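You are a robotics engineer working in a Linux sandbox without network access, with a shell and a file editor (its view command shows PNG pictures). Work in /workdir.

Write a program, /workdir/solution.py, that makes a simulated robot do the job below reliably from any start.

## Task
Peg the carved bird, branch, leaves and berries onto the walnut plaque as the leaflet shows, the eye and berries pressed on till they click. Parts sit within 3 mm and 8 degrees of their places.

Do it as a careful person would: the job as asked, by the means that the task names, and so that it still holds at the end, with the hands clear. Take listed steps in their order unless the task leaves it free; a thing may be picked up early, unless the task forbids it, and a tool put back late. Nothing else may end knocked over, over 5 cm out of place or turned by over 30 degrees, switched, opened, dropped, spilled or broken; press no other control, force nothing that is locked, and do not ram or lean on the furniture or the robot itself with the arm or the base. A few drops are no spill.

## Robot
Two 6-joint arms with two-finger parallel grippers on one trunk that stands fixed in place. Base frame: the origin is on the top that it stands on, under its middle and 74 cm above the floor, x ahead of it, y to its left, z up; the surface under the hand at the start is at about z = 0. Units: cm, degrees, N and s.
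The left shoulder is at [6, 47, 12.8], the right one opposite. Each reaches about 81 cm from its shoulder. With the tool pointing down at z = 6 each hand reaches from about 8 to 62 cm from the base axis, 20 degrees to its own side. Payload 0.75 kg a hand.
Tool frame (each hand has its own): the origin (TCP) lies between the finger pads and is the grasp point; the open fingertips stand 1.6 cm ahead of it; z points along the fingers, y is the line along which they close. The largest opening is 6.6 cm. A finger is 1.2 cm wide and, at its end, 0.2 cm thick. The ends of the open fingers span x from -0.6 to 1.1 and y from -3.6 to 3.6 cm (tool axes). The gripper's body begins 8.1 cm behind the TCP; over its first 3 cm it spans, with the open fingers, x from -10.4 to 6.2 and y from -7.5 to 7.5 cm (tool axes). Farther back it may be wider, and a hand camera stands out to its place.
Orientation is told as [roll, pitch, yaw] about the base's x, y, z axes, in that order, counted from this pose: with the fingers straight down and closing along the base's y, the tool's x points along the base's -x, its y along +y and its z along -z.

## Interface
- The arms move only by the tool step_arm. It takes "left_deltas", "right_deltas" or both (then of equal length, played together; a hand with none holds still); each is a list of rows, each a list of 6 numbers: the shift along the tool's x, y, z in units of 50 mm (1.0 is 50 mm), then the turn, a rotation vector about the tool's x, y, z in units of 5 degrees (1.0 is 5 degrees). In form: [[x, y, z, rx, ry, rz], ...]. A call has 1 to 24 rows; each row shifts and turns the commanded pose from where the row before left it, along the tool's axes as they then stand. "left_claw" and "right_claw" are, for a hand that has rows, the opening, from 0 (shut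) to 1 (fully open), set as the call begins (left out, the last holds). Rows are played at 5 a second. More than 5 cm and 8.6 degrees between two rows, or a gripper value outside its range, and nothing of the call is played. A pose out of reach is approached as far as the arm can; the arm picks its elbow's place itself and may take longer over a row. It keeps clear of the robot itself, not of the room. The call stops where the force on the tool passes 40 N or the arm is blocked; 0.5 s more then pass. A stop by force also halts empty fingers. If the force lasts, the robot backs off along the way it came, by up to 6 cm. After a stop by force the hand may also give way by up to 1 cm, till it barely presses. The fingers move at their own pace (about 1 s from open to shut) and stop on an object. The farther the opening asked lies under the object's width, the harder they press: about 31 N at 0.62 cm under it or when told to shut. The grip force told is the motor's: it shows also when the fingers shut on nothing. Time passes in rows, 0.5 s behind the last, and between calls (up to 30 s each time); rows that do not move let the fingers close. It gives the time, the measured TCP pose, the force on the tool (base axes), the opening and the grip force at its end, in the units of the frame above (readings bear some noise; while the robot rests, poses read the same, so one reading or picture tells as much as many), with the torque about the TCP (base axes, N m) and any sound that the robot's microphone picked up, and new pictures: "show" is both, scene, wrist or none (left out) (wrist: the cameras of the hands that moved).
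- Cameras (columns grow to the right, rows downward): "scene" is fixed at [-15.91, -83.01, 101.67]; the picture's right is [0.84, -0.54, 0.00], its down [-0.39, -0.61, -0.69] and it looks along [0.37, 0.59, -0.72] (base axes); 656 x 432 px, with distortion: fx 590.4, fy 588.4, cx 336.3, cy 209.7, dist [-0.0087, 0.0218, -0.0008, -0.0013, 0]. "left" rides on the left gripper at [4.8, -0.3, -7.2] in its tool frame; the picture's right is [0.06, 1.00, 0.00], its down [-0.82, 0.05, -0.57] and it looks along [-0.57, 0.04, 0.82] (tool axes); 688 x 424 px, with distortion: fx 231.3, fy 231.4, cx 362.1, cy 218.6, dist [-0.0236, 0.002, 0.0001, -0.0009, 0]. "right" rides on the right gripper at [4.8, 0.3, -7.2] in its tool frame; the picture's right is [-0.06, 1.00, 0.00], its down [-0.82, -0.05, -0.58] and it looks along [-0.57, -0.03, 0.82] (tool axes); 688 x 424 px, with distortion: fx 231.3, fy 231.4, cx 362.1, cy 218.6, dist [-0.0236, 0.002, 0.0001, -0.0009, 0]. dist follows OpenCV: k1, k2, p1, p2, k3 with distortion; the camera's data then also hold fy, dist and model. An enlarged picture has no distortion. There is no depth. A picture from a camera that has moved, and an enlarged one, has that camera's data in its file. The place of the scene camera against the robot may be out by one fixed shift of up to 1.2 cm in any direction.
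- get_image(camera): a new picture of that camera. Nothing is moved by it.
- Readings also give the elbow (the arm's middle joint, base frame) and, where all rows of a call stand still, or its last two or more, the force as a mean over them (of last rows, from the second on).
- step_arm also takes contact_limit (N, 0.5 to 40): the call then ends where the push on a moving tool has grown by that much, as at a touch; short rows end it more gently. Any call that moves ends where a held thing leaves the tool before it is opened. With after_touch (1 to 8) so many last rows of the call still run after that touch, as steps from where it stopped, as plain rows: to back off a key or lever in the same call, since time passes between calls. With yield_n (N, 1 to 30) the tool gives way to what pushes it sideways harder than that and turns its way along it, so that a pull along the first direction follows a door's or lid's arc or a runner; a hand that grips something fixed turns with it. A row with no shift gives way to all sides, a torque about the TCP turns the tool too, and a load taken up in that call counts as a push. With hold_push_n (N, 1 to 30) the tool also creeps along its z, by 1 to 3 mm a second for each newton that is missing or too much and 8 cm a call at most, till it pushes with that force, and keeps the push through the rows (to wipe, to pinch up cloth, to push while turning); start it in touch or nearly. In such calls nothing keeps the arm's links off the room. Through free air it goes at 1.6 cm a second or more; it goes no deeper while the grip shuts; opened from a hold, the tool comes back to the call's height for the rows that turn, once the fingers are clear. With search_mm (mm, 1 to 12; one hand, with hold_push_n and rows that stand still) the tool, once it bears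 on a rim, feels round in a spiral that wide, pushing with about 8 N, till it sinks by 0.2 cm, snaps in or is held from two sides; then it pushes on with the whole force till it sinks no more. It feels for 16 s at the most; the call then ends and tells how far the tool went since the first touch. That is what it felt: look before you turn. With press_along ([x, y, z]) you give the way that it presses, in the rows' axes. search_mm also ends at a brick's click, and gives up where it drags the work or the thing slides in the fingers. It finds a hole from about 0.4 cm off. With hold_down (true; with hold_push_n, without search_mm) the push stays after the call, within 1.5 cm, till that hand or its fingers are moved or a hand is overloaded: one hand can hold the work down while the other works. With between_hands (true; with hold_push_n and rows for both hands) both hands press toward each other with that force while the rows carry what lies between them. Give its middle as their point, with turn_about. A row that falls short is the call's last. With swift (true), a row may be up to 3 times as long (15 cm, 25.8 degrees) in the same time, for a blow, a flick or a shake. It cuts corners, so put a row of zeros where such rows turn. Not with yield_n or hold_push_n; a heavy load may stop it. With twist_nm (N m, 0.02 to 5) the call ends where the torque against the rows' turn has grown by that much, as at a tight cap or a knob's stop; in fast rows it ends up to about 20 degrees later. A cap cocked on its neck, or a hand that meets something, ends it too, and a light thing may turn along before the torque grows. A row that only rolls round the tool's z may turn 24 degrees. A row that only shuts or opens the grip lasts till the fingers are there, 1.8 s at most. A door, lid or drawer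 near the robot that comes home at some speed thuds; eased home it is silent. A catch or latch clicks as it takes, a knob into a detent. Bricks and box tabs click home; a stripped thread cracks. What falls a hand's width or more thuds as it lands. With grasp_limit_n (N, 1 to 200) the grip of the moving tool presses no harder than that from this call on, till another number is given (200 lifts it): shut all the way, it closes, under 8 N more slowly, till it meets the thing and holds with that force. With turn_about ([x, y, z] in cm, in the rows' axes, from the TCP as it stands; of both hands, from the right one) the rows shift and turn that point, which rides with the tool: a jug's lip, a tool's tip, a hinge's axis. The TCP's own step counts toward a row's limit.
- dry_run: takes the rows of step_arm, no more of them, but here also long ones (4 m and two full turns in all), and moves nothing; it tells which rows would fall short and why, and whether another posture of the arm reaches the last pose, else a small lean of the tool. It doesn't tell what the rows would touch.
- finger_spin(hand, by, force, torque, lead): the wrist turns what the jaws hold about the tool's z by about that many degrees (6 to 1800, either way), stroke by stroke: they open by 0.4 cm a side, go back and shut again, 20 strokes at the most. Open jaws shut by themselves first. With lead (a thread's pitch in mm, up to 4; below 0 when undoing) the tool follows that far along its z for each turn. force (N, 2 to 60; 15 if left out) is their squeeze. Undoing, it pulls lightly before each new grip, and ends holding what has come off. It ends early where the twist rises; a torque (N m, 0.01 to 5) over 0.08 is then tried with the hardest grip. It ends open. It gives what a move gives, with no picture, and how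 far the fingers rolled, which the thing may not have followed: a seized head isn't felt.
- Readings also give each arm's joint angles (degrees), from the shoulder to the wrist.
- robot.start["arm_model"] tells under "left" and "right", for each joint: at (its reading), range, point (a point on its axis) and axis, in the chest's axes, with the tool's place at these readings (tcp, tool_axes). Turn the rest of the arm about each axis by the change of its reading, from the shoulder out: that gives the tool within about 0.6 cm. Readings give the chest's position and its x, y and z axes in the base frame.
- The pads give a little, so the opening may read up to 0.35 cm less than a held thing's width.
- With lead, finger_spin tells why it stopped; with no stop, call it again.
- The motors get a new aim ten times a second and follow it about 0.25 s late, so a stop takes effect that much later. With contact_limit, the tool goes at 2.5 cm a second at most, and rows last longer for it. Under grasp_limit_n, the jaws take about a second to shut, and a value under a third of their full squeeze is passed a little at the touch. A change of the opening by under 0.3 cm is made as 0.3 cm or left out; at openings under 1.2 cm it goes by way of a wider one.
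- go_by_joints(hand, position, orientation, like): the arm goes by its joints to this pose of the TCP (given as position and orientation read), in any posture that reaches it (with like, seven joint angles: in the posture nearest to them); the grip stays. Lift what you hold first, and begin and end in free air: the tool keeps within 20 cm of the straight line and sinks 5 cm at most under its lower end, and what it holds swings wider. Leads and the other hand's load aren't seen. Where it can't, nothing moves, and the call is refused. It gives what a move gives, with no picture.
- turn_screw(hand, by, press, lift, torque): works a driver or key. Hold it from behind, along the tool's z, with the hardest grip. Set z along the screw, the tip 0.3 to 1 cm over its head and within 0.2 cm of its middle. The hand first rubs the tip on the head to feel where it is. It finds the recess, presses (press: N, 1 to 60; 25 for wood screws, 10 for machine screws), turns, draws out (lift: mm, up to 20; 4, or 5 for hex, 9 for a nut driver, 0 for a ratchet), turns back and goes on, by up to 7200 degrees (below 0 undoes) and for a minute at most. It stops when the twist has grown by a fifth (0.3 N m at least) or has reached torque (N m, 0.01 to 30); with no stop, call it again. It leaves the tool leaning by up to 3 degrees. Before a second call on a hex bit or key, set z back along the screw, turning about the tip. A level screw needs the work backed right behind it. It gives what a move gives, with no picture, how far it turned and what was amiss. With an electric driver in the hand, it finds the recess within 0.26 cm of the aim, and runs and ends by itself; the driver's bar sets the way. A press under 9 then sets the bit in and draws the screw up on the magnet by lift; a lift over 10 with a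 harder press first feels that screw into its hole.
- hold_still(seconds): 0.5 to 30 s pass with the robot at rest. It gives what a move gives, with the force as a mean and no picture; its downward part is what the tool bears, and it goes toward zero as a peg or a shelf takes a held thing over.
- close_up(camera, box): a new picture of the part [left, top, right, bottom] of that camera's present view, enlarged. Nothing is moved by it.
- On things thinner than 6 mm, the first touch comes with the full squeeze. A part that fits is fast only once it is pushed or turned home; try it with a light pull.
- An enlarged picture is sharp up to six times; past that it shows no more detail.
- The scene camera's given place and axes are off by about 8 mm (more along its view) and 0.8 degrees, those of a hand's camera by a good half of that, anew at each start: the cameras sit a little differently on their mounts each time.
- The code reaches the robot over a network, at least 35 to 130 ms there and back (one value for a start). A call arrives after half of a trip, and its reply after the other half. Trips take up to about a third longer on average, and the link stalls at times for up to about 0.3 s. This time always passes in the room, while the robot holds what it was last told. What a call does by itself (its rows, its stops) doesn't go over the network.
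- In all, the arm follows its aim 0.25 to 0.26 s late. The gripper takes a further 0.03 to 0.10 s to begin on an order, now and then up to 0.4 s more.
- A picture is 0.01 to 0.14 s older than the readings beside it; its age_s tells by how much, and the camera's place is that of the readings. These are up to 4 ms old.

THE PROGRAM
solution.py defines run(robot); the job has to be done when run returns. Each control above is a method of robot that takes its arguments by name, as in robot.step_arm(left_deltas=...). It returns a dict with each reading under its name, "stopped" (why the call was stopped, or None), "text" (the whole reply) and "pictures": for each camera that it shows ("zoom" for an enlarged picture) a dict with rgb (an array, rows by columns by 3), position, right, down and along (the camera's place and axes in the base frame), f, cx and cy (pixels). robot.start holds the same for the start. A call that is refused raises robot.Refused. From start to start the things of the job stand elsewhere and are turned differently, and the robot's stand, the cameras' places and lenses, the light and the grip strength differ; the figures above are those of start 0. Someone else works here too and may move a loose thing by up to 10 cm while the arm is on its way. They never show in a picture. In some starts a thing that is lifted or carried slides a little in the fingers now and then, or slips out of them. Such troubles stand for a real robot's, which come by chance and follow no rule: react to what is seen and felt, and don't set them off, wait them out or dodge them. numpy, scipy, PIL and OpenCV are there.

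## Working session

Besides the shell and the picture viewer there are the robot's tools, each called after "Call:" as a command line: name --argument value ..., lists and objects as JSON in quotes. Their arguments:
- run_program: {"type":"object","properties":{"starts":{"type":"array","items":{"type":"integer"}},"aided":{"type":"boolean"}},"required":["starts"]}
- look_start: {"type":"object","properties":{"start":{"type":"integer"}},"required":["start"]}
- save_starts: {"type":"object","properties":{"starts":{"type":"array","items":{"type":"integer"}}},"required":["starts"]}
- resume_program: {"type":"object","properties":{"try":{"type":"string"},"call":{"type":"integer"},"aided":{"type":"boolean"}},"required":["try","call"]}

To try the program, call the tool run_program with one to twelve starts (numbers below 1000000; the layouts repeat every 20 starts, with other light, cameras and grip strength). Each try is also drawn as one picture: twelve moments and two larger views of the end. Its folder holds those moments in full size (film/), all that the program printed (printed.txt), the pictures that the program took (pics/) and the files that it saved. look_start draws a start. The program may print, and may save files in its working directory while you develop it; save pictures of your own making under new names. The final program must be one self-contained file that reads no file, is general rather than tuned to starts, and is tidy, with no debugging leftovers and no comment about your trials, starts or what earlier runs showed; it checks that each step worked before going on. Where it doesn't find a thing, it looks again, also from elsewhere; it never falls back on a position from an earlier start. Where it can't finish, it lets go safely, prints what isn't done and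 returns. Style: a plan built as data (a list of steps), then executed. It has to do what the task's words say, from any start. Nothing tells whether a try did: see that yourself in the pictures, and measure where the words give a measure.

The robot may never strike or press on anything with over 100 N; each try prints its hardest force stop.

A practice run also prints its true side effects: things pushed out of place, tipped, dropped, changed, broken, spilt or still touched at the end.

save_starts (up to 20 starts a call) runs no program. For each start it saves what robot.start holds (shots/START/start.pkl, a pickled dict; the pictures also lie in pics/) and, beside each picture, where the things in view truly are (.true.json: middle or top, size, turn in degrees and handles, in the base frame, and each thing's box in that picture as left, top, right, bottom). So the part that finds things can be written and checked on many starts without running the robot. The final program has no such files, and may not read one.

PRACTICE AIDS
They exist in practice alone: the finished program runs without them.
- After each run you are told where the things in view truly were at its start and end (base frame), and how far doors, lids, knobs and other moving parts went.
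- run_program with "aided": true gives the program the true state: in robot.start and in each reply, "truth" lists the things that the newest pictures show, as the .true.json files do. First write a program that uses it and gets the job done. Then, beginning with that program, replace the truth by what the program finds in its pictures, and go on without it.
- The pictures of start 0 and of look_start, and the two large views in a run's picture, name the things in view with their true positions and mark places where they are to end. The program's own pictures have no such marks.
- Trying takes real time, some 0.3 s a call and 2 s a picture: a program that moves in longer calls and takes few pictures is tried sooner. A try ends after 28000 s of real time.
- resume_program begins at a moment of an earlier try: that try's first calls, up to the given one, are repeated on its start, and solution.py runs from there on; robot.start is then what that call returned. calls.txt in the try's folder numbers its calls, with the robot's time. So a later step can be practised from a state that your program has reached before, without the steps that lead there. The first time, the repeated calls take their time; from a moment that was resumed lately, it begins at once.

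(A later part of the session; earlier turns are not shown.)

Call:
run_program --starts '[117,114,116,119,111]'

```text
start 117: the program ran to its end; ended at 505 s after 448 calls; force stops 0; side effects: none; picture: runs/050_start117/film.png
truly, at the start (base frame, cm): carved branch middle [49.9, 0.3, 2.0], turned 92.0 degrees; carved bird body middle [25.3, 22.5, 2.4], turned 86.0 degrees; carved tail middle [29.1, 35.2, 2.0], turned 175.0 degrees; carved wing middle [44.7, 26.2, 1.9], turned -75.0 degrees; carved leaf middle [31.5, -17.3, 2.0], turned -72.0 degrees; carved leaf middle [19.3, -33.0, 1.6], turned 9.0 degrees; carved leaf middle [15.6, -16.7, 0.8], turned 65.0 degrees; carved leaf middle [17.3, -23.1, 0.8], turned -72.0 degrees; carved leaf middle [37.7, -20.5, 2.0], turned -85.0 degrees; eye bead middle [49.8, -9.6, 1.7], turned 66.0 degrees; wooden berry middle [42.1, -16.4, 2.0], turned 146.0 degrees; wooden berry middle [41.7, -27.8, 2.0], turned 19.0 degrees; walnut plaque middle [32.7, 0.0, 2.6], turned -90.0 degrees; bird plaque project board middle [36.2, 0.0, 1.0], turned -90.0 degrees; duster middle [28.5, -44.2, 1.9], its own corners [[37.2, -44.5, 0.1], [25.9, -50.6, 0.1], [28.7, -39.4, 0.1], [34.9, -42.8, 3.7]], 17% lying open; leaflet middle [63.7, 1.4, 13.3], turned -89.0 degrees
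truly, at the end (base frame, cm): carved branch middle [28.8, 5.6, 3.8], turned -90.0 degrees; carved bird body middle [35.6, 0.9, 4.2], turned -90.0 degrees; carved tail middle [28.3, -2.3, 3.8], turned -91.0 degrees; carved wing middle [34.1, -0.4, 5.3], turned -90.0 degrees; carved leaf middle [31.5, -17.3, 2.0], turned -72.0 degrees; carved leaf middle [19.3, -33.0, 1.6], turned 9.0 degrees; carved leaf middle [15.6, -16.7, 0.8], turned 65.0 degrees; carved leaf middle [17.3, -23.1, 0.8], turned -72.0 degrees; carved leaf middle [37.7, -20.6, 2.0], turned -85.0 degrees; eye bead middle [49.8, -9.6, 1.7], turned 66.0 degrees; wooden berry middle [42.1, -16.4, 2.0], turned 146.0 degrees; wooden berry middle [41.7, -27.8, 2.0], turned 19.0 degrees; wooden berry middle [49.7, -33.7, 2.0], turned 42.0 degrees; duster middle [28.5, -44.2, 1.9], its own corners [[37.2, -44.5, 0.1], [25.9, -50.6, 0.1], [28.7, -39.4, 0.1], [34.9, -42.8, 3.7]], 17% lying open; walnut plaque middle [32.7, 0.0, 2.6], turned -90.0 degrees; bird plaque project board middle [36.2, 0.0, 1.0], turned -90.0 degrees
Setback with the tail: the part has slid too far in the fingers.
Setback with the eye: there is no way to take the part.
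Setback with the eye: there is no way to take the part.
Setback with the eye: there is no way to take the part.
Setback with the eye: there is no way to take the part.
Setback with the eye: there is no way to take the part.
Setback with the eye: there is no way to take the part.
Setback with the eye: there is no way to take the part.
Setback with the eye: there is no way to take the part.
Setback with the eye: there is no way to take the part.
Setback with the eye: there is no way to take the part.
Setback with the eye: there is no way to take the part.
Setback with the eye: there is no way to take the part.
Setback with the eye: there is no way to take the part.
Setback with the eye: there is no way to take the part.
Setback with the eye: there is no way to take the part.
Setback with the eye: there is no way to take the part.
Stopped: there were too many setbacks.
Not done: eye, leaf 1, leaf 2, leaf 3, leaf 4, leaf 5, berry 1, berry 2, berry 3.

start 114: the program ran to its end; ended at 879 s after 808 calls; force stops 0; side effects: none; picture: runs/050_start114/film.png
truly, at the start (base frame, cm): carved branch middle [48.0, 4.9, 2.0], turned 101.0 degrees; carved bird body middle [16.1, 6.6, 1.2], turned -166.0 degrees; carved tail middle [25.2, 32.7, 2.0], turned -82.0 degrees; carved wing middle [43.3, 28.3, 1.9], turned -54.0 degrees; carved leaf middle [29.5, -20.6, 2.0], turned -114.0 degrees; carved leaf middle [19.1, -32.2, 1.4], turned -62.0 degrees; carved leaf middle [17.3, -20.3, 0.8], turned 4.0 degrees; carved leaf middle [17.0, -13.0, 0.8], turned 83.0 degrees; carved leaf middle [48.6, -12.8, 2.0], turned -102.0 degrees; eye bead middle [46.8, 20.3, 1.7], turned -7.0 degrees; wooden berry middle [37.2, -18.0, 2.0], turned -102.0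 degrees; wooden berry middle [37.6, -25.4, 2.0], turned -21.0 degrees; wooden berry middle [53.2, -29.5, 0.8], turned 119.0 degrees; walnut plaque middle [32.7, 0.0, 2.6], turned -90.0 degrees; bird plaque project board middle [36.2, 0.0, 1.0], turned -90.0 degrees; leaflet middle [63.5, 0.0, 13.3], turned -90.0 degrees
truly, at the end (base frame, cm): carved branch middle [28.9, 5.6, 3.8], turned -90.0 degrees; carved bird body middle [35.6, 1.0, 4.2], turned -90.0 degrees; carved tail middle [28.3, -2.3, 3.8], turned -90.0 degrees; carved wing middle [34.1, -0.3, 5.3], turned -91.0 degrees; carved leaf middle [32.7, 8.1, 3.8], turned 71.0 degrees; carved leaf middle [27.8, -9.2, 3.8], turned -125.0 degrees; carved leaf middle [33.8, -9.3, 3.8], turned -79.0 degrees; carved leaf middle [38.2, -6.1, 3.8], turned -40.0 degrees; carved leaf middle [37.7, 8.5, 3.8], turned 40.0 degrees; eye bead middle [39.1, 1.8, 5.1], turned -93.0 degrees; wooden berry middle [25.9, 5.1, 3.8], turned 103.0 degrees; wooden berry middle [34.0, -4.6, 3.8], turned 98.0 degrees; wooden berry middle [30.6, -5.3, 3.8], turned 171.0 degrees; duster middle [28.5, -44.2, 1.9], its own corners [[37.2, -44.5, 0.1], [25.9, -50.6, 0.1], [28.7, -39.4, 0.1], [34.9, -42.8, 3.6]], 17% lying open; yellow plug middle [11.5, -65.3, 0.7], turned -90.0 degrees; walnut plaque middle [32.7, 0.1, 2.6], turned -90.0 degrees
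All parts are on the plaque.

start 116: the program ran to its end; ended at 840 s after 785 calls; force stops 0; side effects: none; picture: runs/050_start116/film.png
truly, at the start (base frame, cm): carved branch middle [47.4, 1.0, 2.0], turned -98.0 degrees; carved bird body middle [15.9, 14.0, 1.8], turned -127.0 degrees; carved tail middle [24.9, 29.8, 2.0], turned -179.0 degrees; carved wing middle [43.4, 34.1, 1.9], turned 47.0 degrees; carved leaf middle [25.9, -28.2, 2.0], turned -174.0 degrees; carved leaf middle [17.2, -32.6, 0.8], turned -91.0 degrees; carved leaf middle [17.4, -8.8, 1.1], turned 130.0 degrees; carved leaf middle [18.4, -21.4, 1.2], turned 90.0 degrees; carved leaf middle [38.2, -17.4, 2.0], turned 87.0 degrees; eye bead middle [45.7, 17.3, 1.7], turned -13.0 degrees; wooden berry middle [46.8, -20.1, 2.0], turned -49.0 degrees; wooden berry middle [41.8, -29.8, 2.0], turned 69.0 degrees; wooden berry middle [42.2, -34.6, 2.0], turned -80.0 degrees; walnut plaque middle [32.7, 0.0, 2.6], turned -90.0 degrees; bird plaque project board middle [36.2, 0.0, 1.0], turned -90.0 degrees; leaflet middle [63.9, -1.4, 13.3], turned -89.0 degrees
truly, at the end (base frame, cm): carved branch middle [28.8, 5.4, 3.8], turned -90.0 degrees; carved bird body middle [35.4, 0.8, 4.2], turned -90.0 degrees; carved tail middle [28.2, -2.4, 3.8], turned -90.0 degrees; carved wing middle [34.0, -0.4, 5.3], turned -90.0 degrees; carved leaf middle [38.0, -6.3, 3.8], turned -40.0 degrees; carved leaf middle [32.6, 8.0, 3.8], turned 70.0 degrees; carved leaf middle [33.6, -9.5, 3.8], turned -80.0 degrees; carved leaf middle [27.6, -9.3, 3.8], turned -125.0 degrees; carved leaf middle [37.6, 8.3, 3.8], turned 40.0 degrees; eye bead middle [38.9, 1.6, 5.1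], turned -100.0 degrees; wooden berry middle [25.8, 4.9, 3.8], turned 140.0 degrees; wooden berry middle [33.8, -4.8, 3.8], turned -161.0 degrees; wooden berry middle [30.4, -5.5, 3.8], turned -30.0 degrees; duster middle [28.5, -44.2, 1.9], its own corners [[37.2, -44.5, 0.1], [25.9, -50.6, 0.1], [28.7, -39.4, 0.1], [34.9, -42.9, 3.6]], 17% lying open; walnut plaque middle [32.6, -0.1, 2.6], turned -90.0 degrees; bird plaque project board middle [36.2, 0.0, 1.0], turned -90.0 degrees
All parts are on the plaque.

start 119: the program ran to its end; ended at 1093 s after 1015 calls; force stops 0; side effects: none; picture: runs/050_start119/film.png
truly, at the start (base frame, cm): carved branch middle [49.2, 0.0, 2.0], turned 80.0 degrees; carved bird body middle [26.4, 19.2, 2.4], turned 91.0 degrees; carved tail middle [19.2, 33.1, 1.6], turned 101.0 degrees; carved wing middle [42.3, 30.0, 1.9], turned -78.0 degrees; carved leaf middle [27.8, -21.3, 2.0], turned -26.0 degrees; carved leaf middle [18.0, -6.0, 0.8], turned 141.0 degrees; carved leaf middle [31.2, -29.5, 2.0], turned -70.0 degrees; carved leaf middle [38.1, -18.2, 2.0], turned 143.0 degrees; eye bead middle [44.7, 12.9, 1.7], turned -155.0 degrees; wooden berry middle [45.0, -15.5, 2.0], turned 71.0 degrees; wooden berry middle [37.7, -26.9, 2.0], turned 87.0 degrees; walnut plaque middle [32.7, 0.0, 2.6], turned -90.0 degrees; bird plaque project board middle [36.2, 0.0, 1.0], turned -90.0 degrees; leaflet middle [64.0, -0.2, 13.3], turned -91.0 degrees; duster middle [28.5, -44.2, 1.9], its own corners [[37.2, -44.5, 0.1], [25.9, -50.6, 0.1], [28.7, -39.4, 0.1], [34.9, -42.9, 3.6]], 17% lying open
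truly, at the end (base frame, cm): carved branch middle [28.9, 5.5, 3.8], turned -90.0 degrees; carved bird body middle [35.6, 0.8, 4.2], turned -90.0 degrees; carved tail middle [28.3, -2.4, 3.8], turned -90.0 degrees; carved wing middle [34.1, -0.4, 5.3], turned -93.0 degrees; carved leaf middle [38.1, -6.3, 3.8], turned -41.0 degrees; carved leaf middle [33.6, -9.5, 3.8], turned -80.0 degrees; carved leaf middle [27.6, -9.2, 3.8], turned -125.0 degrees; carved leaf middle [37.8, 8.4, 3.8], turned 40.0 degrees; carved leaf middle [32.8, 8.0, 3.8], turned 70.0 degrees; eye bead middle [39.0, 1.6, 5.1], turned 118.0 degrees; wooden berry middle [25.9, 5.0, 3.8], turned 101.0 degrees; wooden berry middle [30.4, -5.4, 3.8], turned -109.0 degrees; wooden berry middle [33.8, -4.7, 3.8], turned -155.0 degrees; duster middle [28.5, -44.2, 1.9], its own corners [[37.2, -44.5, 0.1], [25.9, -50.6, 0.1], [28.7, -39.4, 0.1], [34.9, -42.9, 3.6]], 17% lying open; yellow plug middle [11.5, -65.3, 0.7], turned -90.0 degrees; walnut plaque middle [32.7, 0.0, 2.6], turned -90.0 degrees
Setback with the branch: the arm was stopped (stopped in row 7 (left hand): the held thing left the tool; the commanded pose is now the measured one).
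Setback with the branch: the arm was stopped (stopped in row 8 (left hand): the held thing left the tool; the commanded pose is now the measured one).
Setback with the leaf 5: the part has slid too far in the fingers.
All parts are on the plaque.

start 111: the program ran to its end; ended at 919 s after 830 calls; force stops 0; side effects: none; picture: runs/050_start111/film.png
truly, at the start (base frame, cm): carved branch middle [47.6, 18.6, 2.0], turned 78.0 degrees; carved bird body middle [15.6, 8.2, 1.2], turned 99.0 degrees; carved tail middle [23.7, 29.3, 2.0], turned -46.0 degrees; carved wing middle [47.6, 29.9, 1.9], turned -54.0 degrees; carved leaf middle [18.3, -7.8, 0.8], turned -84.0 degrees; carved leaf middle [30.2, -30.1, 2.0], turned -12.0 degrees; carved leaf middle [18.5, -19.8, 0.8], turned -67.0 degrees; carved leaf middle [32.5, -19.2, 2.0], turned -85.0 degrees; eye bead middle [50.6, 1.3, 1.7], turned -67.0 degrees; wooden berry middle [49.6, -18.9, 2.0], turned 177.0 degrees; wooden berry middle [43.5, -35.8, 2.0], turned 79.0 degrees; wooden berry middle [39.8, -24.6, 2.0], turned -37.0 degrees; walnut plaque middle [32.7, 0.0, 2.6], turned -90.0 degrees; bird plaque project board middle [36.2, 0.0, 1.0], turned -90.0 degrees; duster middle [28.5, -44.2, 1.9], its own corners [[37.2, -44.5, 0.1], [25.9, -50.6, 0.1], [28.7, -39.4, 0.1], [34.9, -42.9, 3.6]], 17% lying open; leaflet middle [63.6, 1.6, 13.3], turned -90.0 degrees
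truly, at the end (base frame, cm): carved branch middle [29.0, 5.6, 3.8], turned -90.0 degrees; carved bird body middle [35.7, 1.0, 4.2], turned -90.0 degrees; carved tail middle [28.5, -2.3, 3.8], turned -90.0 degrees; carved wing middle [34.3, -0.3, 5.3], turned -91.0 degrees; carved leaf middle [34.0, -9.4, 3.8], turned -80.0 degrees; carved leaf middle [37.9, 8.5, 3.8], turned 40.0 degrees; carved leaf middle [38.4, -6.1, 3.8], turned -40.0 degrees; carved leaf middle [27.9, -9.2, 3.8], turned -125.0 degrees; carved leaf middle [32.8, 8.1, 3.8], turned 70.0 degrees; eye bead middle [39.2, 1.8, 5.1], turned -22.0 degrees; wooden berry middle [34.1, -4.6, 3.8], turned 147.0 degrees; wooden berry middle [43.6, -35.8, 2.0], turned 79.0 degrees; wooden berry middle [26.0, 5.0, 3.8], turned -24.0 degrees; duster middle [28.5, -44.2, 1.9], its own corners [[37.2, -44.5, 0.1], [25.9, -50.6, 0.1], [28.7, -39.4, 0.1], [34.9, -42.9, 3.6]], 17% lying open; walnut plaque middle [32.9, 0.1, 2.6], turned -90.0 degrees; bird plaque project board middle [36.3, 0.0, 1.0], turned -90.0 degrees
Setback with the berry 3: there is no way to take the part.
Setback with the berry 3: there is no way to take the part.
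Setback with the berry 3: there is no way to take the part.
Setback with the berry 3: there is no way to take the part.
Setback with the berry 3: there is no way to take the part.
Setback with the berry 3: there is no way to take the part.
Setback with the berry 3: there is no way to take the part.
Setback with the berry 3: there is no way to take the part.
Setback with the berry 3: there is no way to take the part.
Setback with the berry 3: there is no way to take the part.
Setback with the berry 3: there is no way to take the part.
Setback with the berry 3: there is no way to take the part.
Setback with the berry 3: there is no way to take the part.
Setback with the berry 3: there is no way to take the part.
Setback with the berry 3: there is no way to take the part.
Setback with the berry 3: there is no way to take the part.
Stopped: there were too many setbacks.
Not done: berry 3.
```

```bash
cd /workdir && cp final_v4.py solution.py; echo 117; grep -E "survey|around" runs/050_start117/log.txt | cut -c1-600; grep -E "inspect" runs/050_start117/log.txt | tail -2; echo 111; grep -E "survey|around" runs/050_start111/log.txt | cut -c1-520; grep -A12 "DONE berry 2" runs/050_start111/log.txt | cut -c1-130; grep -E "inspect" runs/050_start111/log.txt | tail -3
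```

```text
117
[57 s25 94s] survey 0 [-23.  20.] 152 leaf 32,-17 0.91; wing 45,26 0.89; berry 42,-17 0.87; leaf 38,-21 0.84; leaf 16,-17 0.80; berry 42,-28 0.79; leaf 17,-23 0.76; berry 50,-34 0.71; tail 29,35 0.68; body 26,22 0.65; branch 50,0 0.65; eye 50,-10 0.64; leaf 20,-33 0.57; eye 50,-9 0.55; branch 52,-14 0.33; branch 52,18 0.33; body 17,-10 0.32; branch 18,41 0.31; body 17,1 0.30; branch 52,-24 0.26; branch 32,41 0.26; body 55,-24 0.26; branch 20,-41 0.24; branch 47,42 0.24; body 42,-40 0.23
[445 s91 497s] inspect 1.0 eye at [49.9 -9.5  1.5] yaw 1 tilt 0
[448 s92 500s] inspect 1.0 eye at [49.9 -9.5  1.6] yaw -0 tilt 0
111
[57 s25 93s] survey 0 [-23.  20.] 165 leaf 30,-30 0.91; wing 47,30 0.89; leaf 32,-19 0.86; leaf 16,-31 0.86; tail 23,30 0.85; berry 40,-24 0.84; berry 49,-18 0.82; branch 47,19 0.77; leaf 18,-8 0.74; eye 50,2 0.66; leaf 18,-20 0.62; body 16,9 0.43; branch 18,-38 0.33; branch 52,-8 0.32; branch 15,35 0.31; branch 52,6 0.31; branch 58,-43 0.30; branch 45,-43 0.28; branch 12,-26 0.28; branch 28,36 0.26; berry 43,-35 0.26; branch 36,-40 0.22; eye 9,-41 0.21; eye 7,42 0.20
[749 s151 812s] survey 0 [-23.  20.] 165 berry 43,-35 0.23
[782 s167 851s] survey 1 [-23.  20.] 165 berry 26,6 0.52; berry 33,-5 0.47; berry 35,1 0.31; berry 32,-1 0.23; berry 44,-35 0.23; berry 33,-2 0.21
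[728 s141 789s] DONE berry 2
[749 s151 812s] survey 0 [-23.  20.] 165 berry 43,-35 0.23
[782 s167 851s] survey 1 [-23.  20.] 165 berry 26,6 0.52; berry 33,-5 0.47; berry 35,1 0.31; berry 32,-1 0.23; berry 44,-35 0.23; 
[785 s168 857s] inspect 0.91 berry at [25.6  5.4  3.8] yaw -1 tilt 0
[785 s168 857s] SETBACK there is no way to take the part
[788 s169 861s] inspect 0.91 berry at [25.6  5.4  3.8] yaw -1 tilt 0
[788 s169 861s] SETBACK there is no way to take the part
[791 s170 864s] inspect 0.9 berry at [25.6  5.3  3.8] yaw -1 tilt 0
[791 s170 864s] SETBACK there is no way to take the part
[794 s171 868s] inspect 0.9 berry at [25.6  5.3  3.8] yaw -1 tilt 0
[794 s171 868s] SETBACK there is no way to take the part
[797 s172 872s] inspect 0.91 berry at [25.6  5.3  3.8] yaw -1 tilt 0
[797 s172 872s] SETBACK there is no way to take the part
[824 s181 906s] inspect 0.91 berry at [25.6  5.3  3.8] yaw -3 tilt 0
[827 s182 909s] inspect 0.91 berry at [25.6  5.4  3.8] yaw -4 tilt 0
[830 s183 913s] inspect 0.91 berry at [25.6  5.4  3.8] yaw -4 tilt 0
```

```bash
cd /workdir && wc -l src/* && cat src/70_bench.py src/80_worker.py
```

```text
    94 src/10_geometry.py
    26 src/20_plaque_data.py
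   184 src/30_view.py
    40 src/35_fingers.py
    90 src/40_shape.py
    74 src/42_kinds.py
   223 src/44_track.py
    74 src/50_arm.py
   209 src/55_servo.py
    78 src/60_calibration.py
   182 src/70_bench.py
   263 src/75_grips.py
   232 src/80_worker.py
   336 src/85_skills.py
    67 src/90_run.py
  2172 total


# ------------------------------------------------------------------------------------- the bench

MAT_TOP = 1.2
# Boxes in the plaque's frame: least x, least y, most x, most y, and the height of the top above the table.
BOARD = (-36, -12.5, 36, 19.5, MAT_TOP)
CLAMPS = [(-4.5, -10.9, 4.5, 10.9, 2.0), (-14.4, -4.5, 14.4, 4.5, 2.0)]
PLAQUE = (-13, -9.5, 13, 9.5, PLAQUE_TOP)
LEAFLET_WIDTH, LEAFLET_HEIGHT, LEAFLET_FOOT, LEAFLET_LEAN = 42, 26.5, 21.2, 0.36
DUSTER_HEIGHT = 6.0
ROBOT_FEET = [((0, 0), 99, 8), ((6, 47), 15, 10), ((6, -47), 15, 10)]
MAP_ORIGIN, MAP_SCALE, MAP_SIZE = np.array([-20, -80]), 8, (160 * 8, 110 * 8)


def within(points, box, margin=0.0):
    return ((points[..., :2] > np.subtract(box[:2], margin)) & (points[..., :2] < np.add(box[2:4], margin))).all(-1)


@lru_cache(maxsize=None)
def hand_hull(*openings):
    """Points on the hand's hull in the tool's frame, each with the room that it needs below it."""
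    def rim(low_x, high_x, low_y, high_y, z):
        return np.array([(low_x, low_y, z), (high_x, low_y, z), (high_x, high_y, z), (low_x, high_y, z)])

    def shell(rims, count):
        corners = np.concatenate([np.linspace(a, b, count) for a, b in zip(rims, rims[1:])])
        return np.linspace(corners, np.roll(corners, 1, 1), 2, endpoint=False).reshape(-1, 3)

    finger = shell([rim(-0.15, 0.86, 0, 0.2, 1.655), rim(-0.9, 1.3, 0, 1.1, -0.5), rim(-2.7, 2.7, 0, 2.2, -4.5)], 5)
    finger = np.concatenate([finger + [0, opening / 2, 0] for opening in openings])
    points = np.concatenate([
        finger, finger * [1, -1, 1], shell([rim(-3.2, 3.2, -7.5, 7.5, z) for z in (-7, -10)], 2),
        shell([rim(4, 5.3, -1.2, 1.2, -6.8), rim(4, 6.2, -1.2, 1.2, -7.7)], 2),
        shell([rim(-9.9, 0, -2.8, 2.8, -9.4), rim(-11, 4, -2.8, 2.8, -11.8), rim(-4, 4, -4, 4, -22)], 3)])
    return points, 0.1 + 0.04 * (1.655 - points[:, 2])


@dataclass(eq=False)
class Part:
    kind: Kind
    pose: np.ndarray
    score: float = 1.0
    urgent: bool = False     # it has been handled or has strayed, so it comes before the others of its kind

    @property
    def middle(self):
        return apply(self.pose, self.kind.shape.middle)

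    def overlaps(self, other):
        lengths = self.kind.shape.size[0] + other.kind.shape.size[0]
        return np.hypot(*(self.middle - other.middle)[:2]) < 0.35 * lengths + 0.4


class Bench:
    """What is known of the plaque and of everything around it."""

    def __init__(self, plaque):
        self.plaque, self.plaque_lost = plaque, False
        self.leaflet = (-28.0, 28.0)     # its two ends along the plaque's x
        self.duster = np.zeros((0, 2))
        self.loose = []
        self.unclear = []                # things that were seen but not made out
        self.tried = []                  # the tool's poses at which a part was to be taken
        self.placed = {}                 # step name -> Part, posed in the plaque's frame

    def place_of(self, step):
        """Where a step's part belongs, in the plaque's frame."""
        return self.placed[step.on].pose @ step.place if step.on else step.place

    def note_placed(self, step, place):
        """A step's part now sits at this place of the plaque, and is no longer loose."""
        log('DONE', step.name)  #DEV
        seated = Part(step.kind, self.plaque @ place)
        self.loose = [part for part in self.loose if not (part.kind is step.kind and part.overlaps(seated))]
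        self.placed[step.name] = Part(step.kind, place)

    def pegs(self, but=None):
        """The top of each peg that is still free, in the plaque's frame."""
        return [point for step in PLAN
                if step is not but and step.name not in self.placed and (not step.on or step.on in self.placed)
                for point in apply(self.place_of(step), lift(step.kind.holes, step.peg))]

    def floor(self, point):
        """The height of the surface that a part would lie on here."""
        local = apply(inv(self.plaque), point)
        if within(local, PLAQUE):
            return max(PLAQUE_TOP, height_at(height_map(self.placed_things()), point))
        return MAT_TOP if within(local, BOARD) else 0.0

    def on_floor(self, kind, T):
        """A part's pose, raised onto what it lies on where it was seen a little lower."""
        corners = apply(T, kind.shape.corners)
        sunk = self.floor(corners[corners[:, 2].argmin()]) - corners[:, 2].min()
        return shift(0, 0, sunk * (0 < sunk < 0.6)) @ T

    def placed_things(self, but=None):
        return [footprint(part.kind, self.plaque @ part.pose, 0.2)
                for part in self.placed.values() if part.kind is not but]

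    def open_ground(self, on_plaque):
        """A test for the points at which a loose part might lie."""
        taken = height_map(self.placed_things(but=BODY))

        def allowed(points):
            local = apply(inv(self.plaque), points)
            hidden = within(local, (self.leaflet[0], LEAFLET_FOOT + 0.5, self.leaflet[1], 99))
            clamped = np.any([within(local, clamp) for clamp in CLAMPS], 0)
            return np.where(within(local, PLAQUE) | clamped, on_plaque & (height_at(taken, points) == 0),
                            ~hidden & (np.hypot(points[..., 0], points[..., 1]) > 8))
        return allowed

    def on_rim(self, points):
        local = apply(inv(self.plaque), points)
        return within(local, BOARD, 0.7) & ~within(local, BOARD, -0.9)

    def note_bystanders(self, views):
        """Find the leaflet by its white paper and the duster by its yellow."""
        def tones_at(view, points):
            X = apply(inv(view.camera), points)
            pixels = view.project(X)
            return sample(view.tones, pixels) - view.mat, view.shows(pixels) & (X[..., 2] > 1)

        along, up = np.meshgrid(np.arange(-36, 36, 0.25), np.arange(0.4, 3, 0.2))
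        face = apply(self.plaque, np.dstack([along, LEAFLET_FOOT + 0.3 + LEAFLET_LEAN * up, up - PLAQUE_TOP]))
        ground = lift(np.dstack(np.meshgrid(np.arange(5, 65, 0.5), np.arange(-60, 60, 0.5))), 2.5)
        paper, yellow = np.zeros(along.shape[1]), np.zeros(ground.shape[:2], np.uint8)
        for view in views:
            tones, seen = tones_at(view, face)
            paper += (np.where(tones[..., 1] < 0, 1, -1) * seen).sum(0)
            tones, seen = tones_at(view, ground)
            yellow |= seen & (tones[..., 0] > 0.1) & (tones[..., 1] > 0.55)
        start = along[0, np.convolve(np.sign(paper), np.ones(4 * LEAFLET_WIDTH), "valid").argmax()]
        self.leaflet = (start - 0.3, start + LEAFLET_WIDTH + 0.3)
        yellow = cv2.morphologyEx(yellow, cv2.MORPH_CLOSE, np.ones((3, 3)))
        yellow = cv2.morphologyEx(yellow, cv2.MORPH_OPEN, np.ones((5, 5)))
        self.duster = ground[::2, ::2][yellow[::2, ::2] > 0]

    def heights(self, without=None, covering=None):
        """A map of how high everything stands, but for one loose part and one step's pegs."""
        def corners(left, near, right, far):
            return apply(self.plaque, [(left, near, 0), (right, near, 0), (right, far, 0), (left, far, 0)])

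        things = [(corners(*box[:4]), box[4], 0.15) for box in (BOARD, *CLAMPS, PLAQUE)]
        things += [([peg, peg], peg[2], 0.65) for peg in apply(self.plaque, np.reshape(self.pegs(covering), (-1, 3)))]
        things += [([spot, spot], DUSTER_HEIGHT, 0.8) for spot in self.duster]
        things += [([spot, spot], top, radius) for spot, top, radius in ROBOT_FEET]
        things += [([(-20, y), (90, y)], 99, 12) for y in (SIDE_BOUND + 12, -SIDE_BOUND - 12)]
        things += [(corners(self.leaflet[0], LEAFLET_FOOT + LEAFLET_LEAN * (z - 1), self.leaflet[1], 42), z, 0.8)
                   for z in np.arange(1, LEAFLET_HEIGHT + 2)]
        things += [footprint(part.kind, part.pose, 0.35)
                   for part in self.loose if part is not without and part.score > 0.4]
        return height_map(things + self.placed_things())


def footprint(kind, T, margin):
    points = apply(T, kind.shape.corners)
    outline = points[:len(points) // 3] if T[2, 2] > 0.95 and not kind.round else cv2.convexHull(
        points[:, :2].astype(np.float32))[:, 0]
    return outline, points[:, 2].max(), margin


def height_map(things):
    """A map from each thing's outline, its top and the margin to be kept around it."""
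    grid = np.zeros(MAP_SIZE, np.float32)
    for outline, top, margin in sorted(things, key=lambda thing: thing[1]):
        cells = np.rint((np.asarray(outline)[:, :2] - MAP_ORIGIN) * MAP_SCALE).astype(np.int32)
        cv2.fillPoly(grid, [cells], float(top))
        cv2.polylines(grid, [cells], True, float(top), int(2 * margin * MAP_SCALE) + 1)
    return grid


def height_at(heights, points):
    cells = np.rint((points[..., :2] - MAP_ORIGIN) * MAP_SCALE).astype(int)
    return heights[np.clip(cells[..., 1], 0, MAP_SIZE[0] - 1), np.clip(cells[..., 0], 0, MAP_SIZE[1] - 1)]


def room_below(heights, tool, hull):
    """By how much the hand could sink at this pose; negative where it is too near to something."""
    points, needs = hull
    points = apply(tool, points)
    return (points[:, 2] - needs - height_at(heights, points)).min()


# ------------------------------------------------------------------------- moving and looking

# Where the camera looks to find the parts, for the left hand: x, y in the plaque's frame, distance and hand yaw.
SURVEYS = [
    [(-6, 15, 25, 0)] + [(-21, y, 29, 0) for y in (18, 6.5, -4.5, -15.5)],
    [(x, y, 24, 0) for x, ys in ((-8, (-13, -1, 10, 17)), (-36, (21, 9, -3, -14))) for y in ys],
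    [(x, y, 26, -60) for x, ys in ((-30, (-14, 2, 18)), (-17, (16, 0, -16)), (-4, (-12, 2, 15))) for y in ys],
]


class Worker:
    """Both arms at the bench.  One works at a time while the other rests."""

    def __init__(self, arms, bench):
        self.arms, self.bench = arms, bench
        self.busy, self.hold = None, None

    @property
    def clicks(self):
        return sum(arm.clicks for arm in self.arms)

    def use(self, arm):
        if self.busy not in (None, arm):
            self.fly(self.busy, rest_pose(self.busy))
        self.busy = arm

    def fly(self, arm, goal, load=(), without=None):
        """Go up, across and down to a pose, no higher than is needed to stay clear; load rides with the tool."""
        heights = self.bench.heights(without)
        points, needs = hand_hull(arm.opening)
        hull = np.r_[points, np.reshape(load, (-1, 3))], np.r_[needs, np.zeros(len(load))]
        end = arm.joints_for(goal)
        if end is None:
            raise Setback("a pose is out of reach")
        routes = []
        for level, back in product((0, 8, 10.5, 14, 20, 26), (0, 5, 10, 16)):
            ends = [shift(0, 0, max(0, level - T[2, 3])) @ T for T in (arm.tool, goal)]
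            inward = [shift(*back * unit([20 - T[0, 3], 30 * arm.sign - T[1, 3], 0])) @ T for T in ends]
            path = [arm.joints_for(T) for T in (ends[0], *inward, ends[1])]
            path = [arm.q if path[0] is None else path[0], *(q for q in path[1:] if q is not None), end]
            across = path[:-1] if len(path) > 2 and ends[1][2, 3] > goal[2, 3] else path
            room = min(room_below(heights, arm.tool_at(q), hull) for a, b in zip(across, across[1:])
                       for q in np.linspace(a, b, 2 + int(abs(a - b).max() / (3 * DEG))))
            routes.append((min(room, 1.5), -len(routes), path))
            if room >= 1.5:
                break
        room, _, path = max(routes)
        if room < 1.5: log('tight route', room)  #DEV
        arm.travel([q for before, q in zip([arm.q, *path], path) if abs(q - before).max() > 0.3 * DEG] or [end])

    def face(self, arm, target, distance, yaw=None, way=-UP):
        """Bring the camera over a point, looking about this way, with the fingers beside the line of sight."""
        heights, hull, options = self.bench.heights(), hand_hull(WIDEST), []
        for turned, pitch in product(np.radians(np.arange(-180, 180, 15)), np.radians([10, 0, -10, -20, -30])):
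            tool = hand_pose((0, 0, 0), turned, pitch)
            sight = tool[:3, :3] @ unit([-0.15, 0, 1])
            tool[:3, 3] = target - distance * sight - (tool @ inv(arm.fingers))[:3, 3]
            q = arm.joints_for(tool)
            if q is not None and room_below(heights, tool, hull) > 2:
                swing = abs(q[5] - arm.q[5]) / (120 * DEG) if yaw is None else abs(wrap(turned - yaw)) / (10 * DEG)
                options.append(((np.arccos(sight @ way) / (14 * DEG)) ** 2 + swing, len(options), tool))
        if options:
            self.use(arm)
            self.fly(arm, min(options)[2])
        return bool(options)

    def look(self, arm, points=None, margin=0.0):
        """A picture, with the mat's tone measured in it where the mat is in view."""
        view = arm.look(points, margin)
        height, width = view.hidden.shape
        pixels = np.stack(np.meshgrid(np.arange(4, width, 8), np.arange(4, height, 8)), -1)
        local = apply(inv(self.bench.plaque), view.ground(pixels, MAT_TOP))
        tones = view.tones[4::8, 4::8][view.shows(pixels) & within(local, BOARD, -1) & ~within(local, PLAQUE, 1)]
        tones = tones[(abs(tones - MAT_TONE) < [0.1, 0.15, 0.8]).all(1)]
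        if len(tones) > 150:
            view.mat = arm.mat = np.median(tones, 0)
        view.s['mat'] = view.mat  #DEV
        return view

    def spot_parts(self, views, kinds, on_plaque):
        """What seem to be loose parts of these kinds in these views, the likeliest first."""
        bench, found, parts = self.bench, [], []
        for view in views:
            eye = view.camera[:2, 3]
            overhead = Overhead(view, eye - 27, eye + 27, MAT_TOP + 1.1, 6, bench.open_ground(on_plaque), bench.on_rim)
            for kind in set(kinds):
                for score, middle, rotation in overhead.spot(kind, 0, kinds.count(kind) + 1):
                    middle = view.toward(middle, bench.floor(view.toward(middle, PLAQUE_TOP)) + 1.1) - 0.3 * UP
                    found.append(Part(kind, pose(rotation, middle) @ shift(*-kind.shape.middle), score))
        for part in sorted(found, key=lambda part: -part.score):
            rivals = [other for other in parts if other.kind is part.kind or other.score > 1.3 * part.score]
            if part.score > 0.2 and not any(other.overlaps(part) for other in rivals):
                parts.append(part)
        return parts

    def wide_look(self, arm, target, distance, yaw=None):
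        """The views, one or none, of the bench around this point."""
        if not self.face(arm, target, distance, yaw):
            return []
        return [self.look(arm, [target], 0.62 * distance)]

    def survey(self, sweep):
        """Look over the whole bench, and note where parts seem to lie."""
        TAG[0] = 'survey'  #DEV
        bench, views = self.bench, []
        for arm in sorted(self.arms, key=lambda arm: arm is not self.busy):
            for x, y, distance, yaw in SURVEYS[sweep]:
                target = apply(bench.plaque, [x * arm.sign, y, MAT_TOP - PLAQUE_TOP])
                views += self.wide_look(arm, target, distance, yaw * arm.sign * DEG)
        if not bench.loose and not bench.placed:
            bench.note_bystanders(views)
        bench.loose = self.spot_parts(views, [step.kind for step in PLAN if step.name not in bench.placed], sweep > 0)
        log('survey', sweep, np.round(bench.leaflet), len(bench.duster), '; '.join(f'{p.kind.name} {p.middle[0]:.0f},{p.middle[1]:.0f} {p.score:.2f}' for p in bench.loose))  #DEV

    def arms_for(self, point):
        return sorted(self.arms, key=lambda arm: -arm.sign * point[1] - 6 * (arm is self.busy))

    def search_around(self, kind, point):
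        """Look for a part that has gone from this point; what is new there is tried first."""
        TAG[0] = 'around'  #DEV
        views = next(filter(None, (self.wide_look(arm, point, 27) for arm in self.arms_for(point))), [])
        for part in self.spot_parts(views, [kind] * 3, True):
            if not any(other.kind is kind and other.overlaps(part) for other in self.bench.loose):
                part.urgent = part.score > 0.35
                self.bench.loose.append(part)
                log('around', where(kind, part.pose), part.score)  #DEV

    def inspect(self, part):
        """Look closely at what seems to be a part; tells whether it is one, and sets its pose."""
        TAG[0] = 'inspect'  #DEV
        bench, kind = self.bench, part.kind
        size, best = kind.shape.size[0], 0.6
        for distance, span in ((14, 1.5), (17, 3)):
            facing = (arm for arm in self.arms_for(part.middle) if self.face(arm, part.middle, distance + 0.6 * size))
            arm = next(facing, None)
            if arm is None:
                break
            view = self.look(arm, [part.middle], 0.5 * size + span)
            score, T = read_part(view, part, span, bench)
            log('inspect', score, where(kind, T))  #DEV
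            mark(view, kind, inv(view.camera) @ T); view.s['expected'] = part.pose  #DEV
            if score > best:
                best, part.pose, part.score = score, T, 1.0
            if not 0.25 < score < 0.8:
                break
            bench.unclear.append(Part(kind, T))
        bench.unclear = [other for other in bench.unclear if best <= 0.6 or not other.overlaps(part)]
        if best > 0.6 and kind.bar and on_side(kind, part.pose):
            return self.see_holes(part)
        return best > 0.6

    def see_holes(self, part):
        """Look slantwise at each face of a bar that is on its side; tells whether one has holes, and sets its pose."""
        kind, middle = part.kind, part.middle
        for T in (part.pose, about(middle, np.pi * UP) @ part.pose):
            way = unit(0.7 * T[:3, 2] - UP)
            arm = next((arm for arm in self.arms_for(middle) if self.face(arm, middle, 18, way=way)), None)
            if arm is None:
                continue
            view = self.look(arm, [middle], 0.5 * kind.shape.size[0] + 1)
            guesses = [about(middle, pitch * DEG * T[:3, 2]) @ T for pitch in (-3, 0, 3, 177, 180, 183)]
            fits = [fit_part(view, kind, inv(view.camera) @ guess, ON_SIDE, FAR_REACHES) for guess in guesses]
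            seen, score = max(fits, key=lambda fit: fit[1])
            log('holes?', np.array([fit[1] for fit in fits]), hole_contrast(view, kind, seen), where(kind, view.camera @ seen))  #DEV
            mark(view, kind, seen)  #DEV
            if score > 0.45 and (hole_contrast(view, kind, seen) or 0) > 0.2:
                part.pose = view.camera @ seen
                return True
        return False

    def find(self, kind):
        """A loose part of this kind, freshly seen."""
        for sweep, least in ((None, 0.35), (0, 0.3), (1, 0.2), (2, 0.2)):
            if sweep is not None:
                self.survey(sweep)
            for _ in range(5):
                candidates = [part for part in self.bench.loose if part.kind is kind and part.score > least]
                if not candidates:
                    break
                part = max(candidates, key=lambda part: (part.urgent, part.score))
                if self.inspect(part):
                    return part
                self.bench.loose.remove(part)
                if sweep is None and part.score > 0.6:
                    self.search_around(kind, part.middle)
        raise Failure(f"no loose {kind.name} was found")

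    def track(self, arm, kind, T, steady, loose, covered=()):
        """See a part anew that should be at about this pose; gives its pose, a score and the view."""
        view = self.look(arm, apply(T, kind.shape.corners), 0.6)
        for other in covered:
            view.hidden |= grown(other.kind.shape.mask(view, inv(view.camera) @ other.pose), 3)
        seen, score = follow_part(view, kind, inv(view.camera) @ T, steady, loose)
        mark(view, kind, seen, inv(view.camera) @ T)  #DEV
        log('track', kind.name, score, tw(inv(T) @ view.camera @ seen))  #DEV
        return view.camera @ seen, score, view

    def locate_plaque(self, arm, hold=None):
        """The plaque's pose as this arm sees it from where it stands."""
        bench, view = self.bench, self.look(arm)
        if hold:
            view.hidden |= grown(hold.kind.shape.mask(view, arm.fingers @ hold.pose), 4)
        T, share = fit_assembly(view, inv(view.camera) @ bench.plaque, bench.placed)
        mark(view, 'plaque', T)  #DEV
        log('plaque', share, tw(inv(bench.plaque) @ view.camera @ T))  #DEV
        bench.plaque_lost = share < 0.4
        if bench.plaque_lost:
            raise Setback("the plaque was not seen")
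        plaque = view.camera @ T
        if np.linalg.norm(plaque[:2, 3] - bench.plaque[:2, 3]) > 0.2:
            bench.plaque = flat_pose(*plaque[:2, 3], PLAQUE_TOP, yaw_of(plaque))
        return plaque

    def find_plaque(self):
        """Find the plaque anew from well above, in case the board has moved."""
        TAG[0] = 'replaque'  #DEV
        bench = self.bench
        for arm, distance in product(self.arms_for(bench.plaque[:3, 3]), (22, 28)):
            if self.face(arm, bench.plaque[:3, 3], distance):
                view = self.look(arm)
                yaws = yaw_of(bench.plaque) + np.radians(np.arange(-30, 31, 2))
                _, rough = search_plaque(view, bench.plaque[:2, 3], 26, yaws)
                for guess in (bench.plaque, flat_pose(*view.toward(rough[:3, 3], PLAQUE_TOP), yaw_of(rough))):
                    T, share = fit_assembly(view, inv(view.camera) @ guess, bench.placed)
                    log('find plaque', share, tw(inv(bench.plaque) @ view.camera @ T))  #DEV
                    if share > 0.45:
                        T = view.camera @ T
                        bench.plaque, bench.plaque_lost = flat_pose(*T[:2, 3], PLAQUE_TOP, yaw_of(T)), False
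                        return
        raise Failure("the plaque is not to be found")
```

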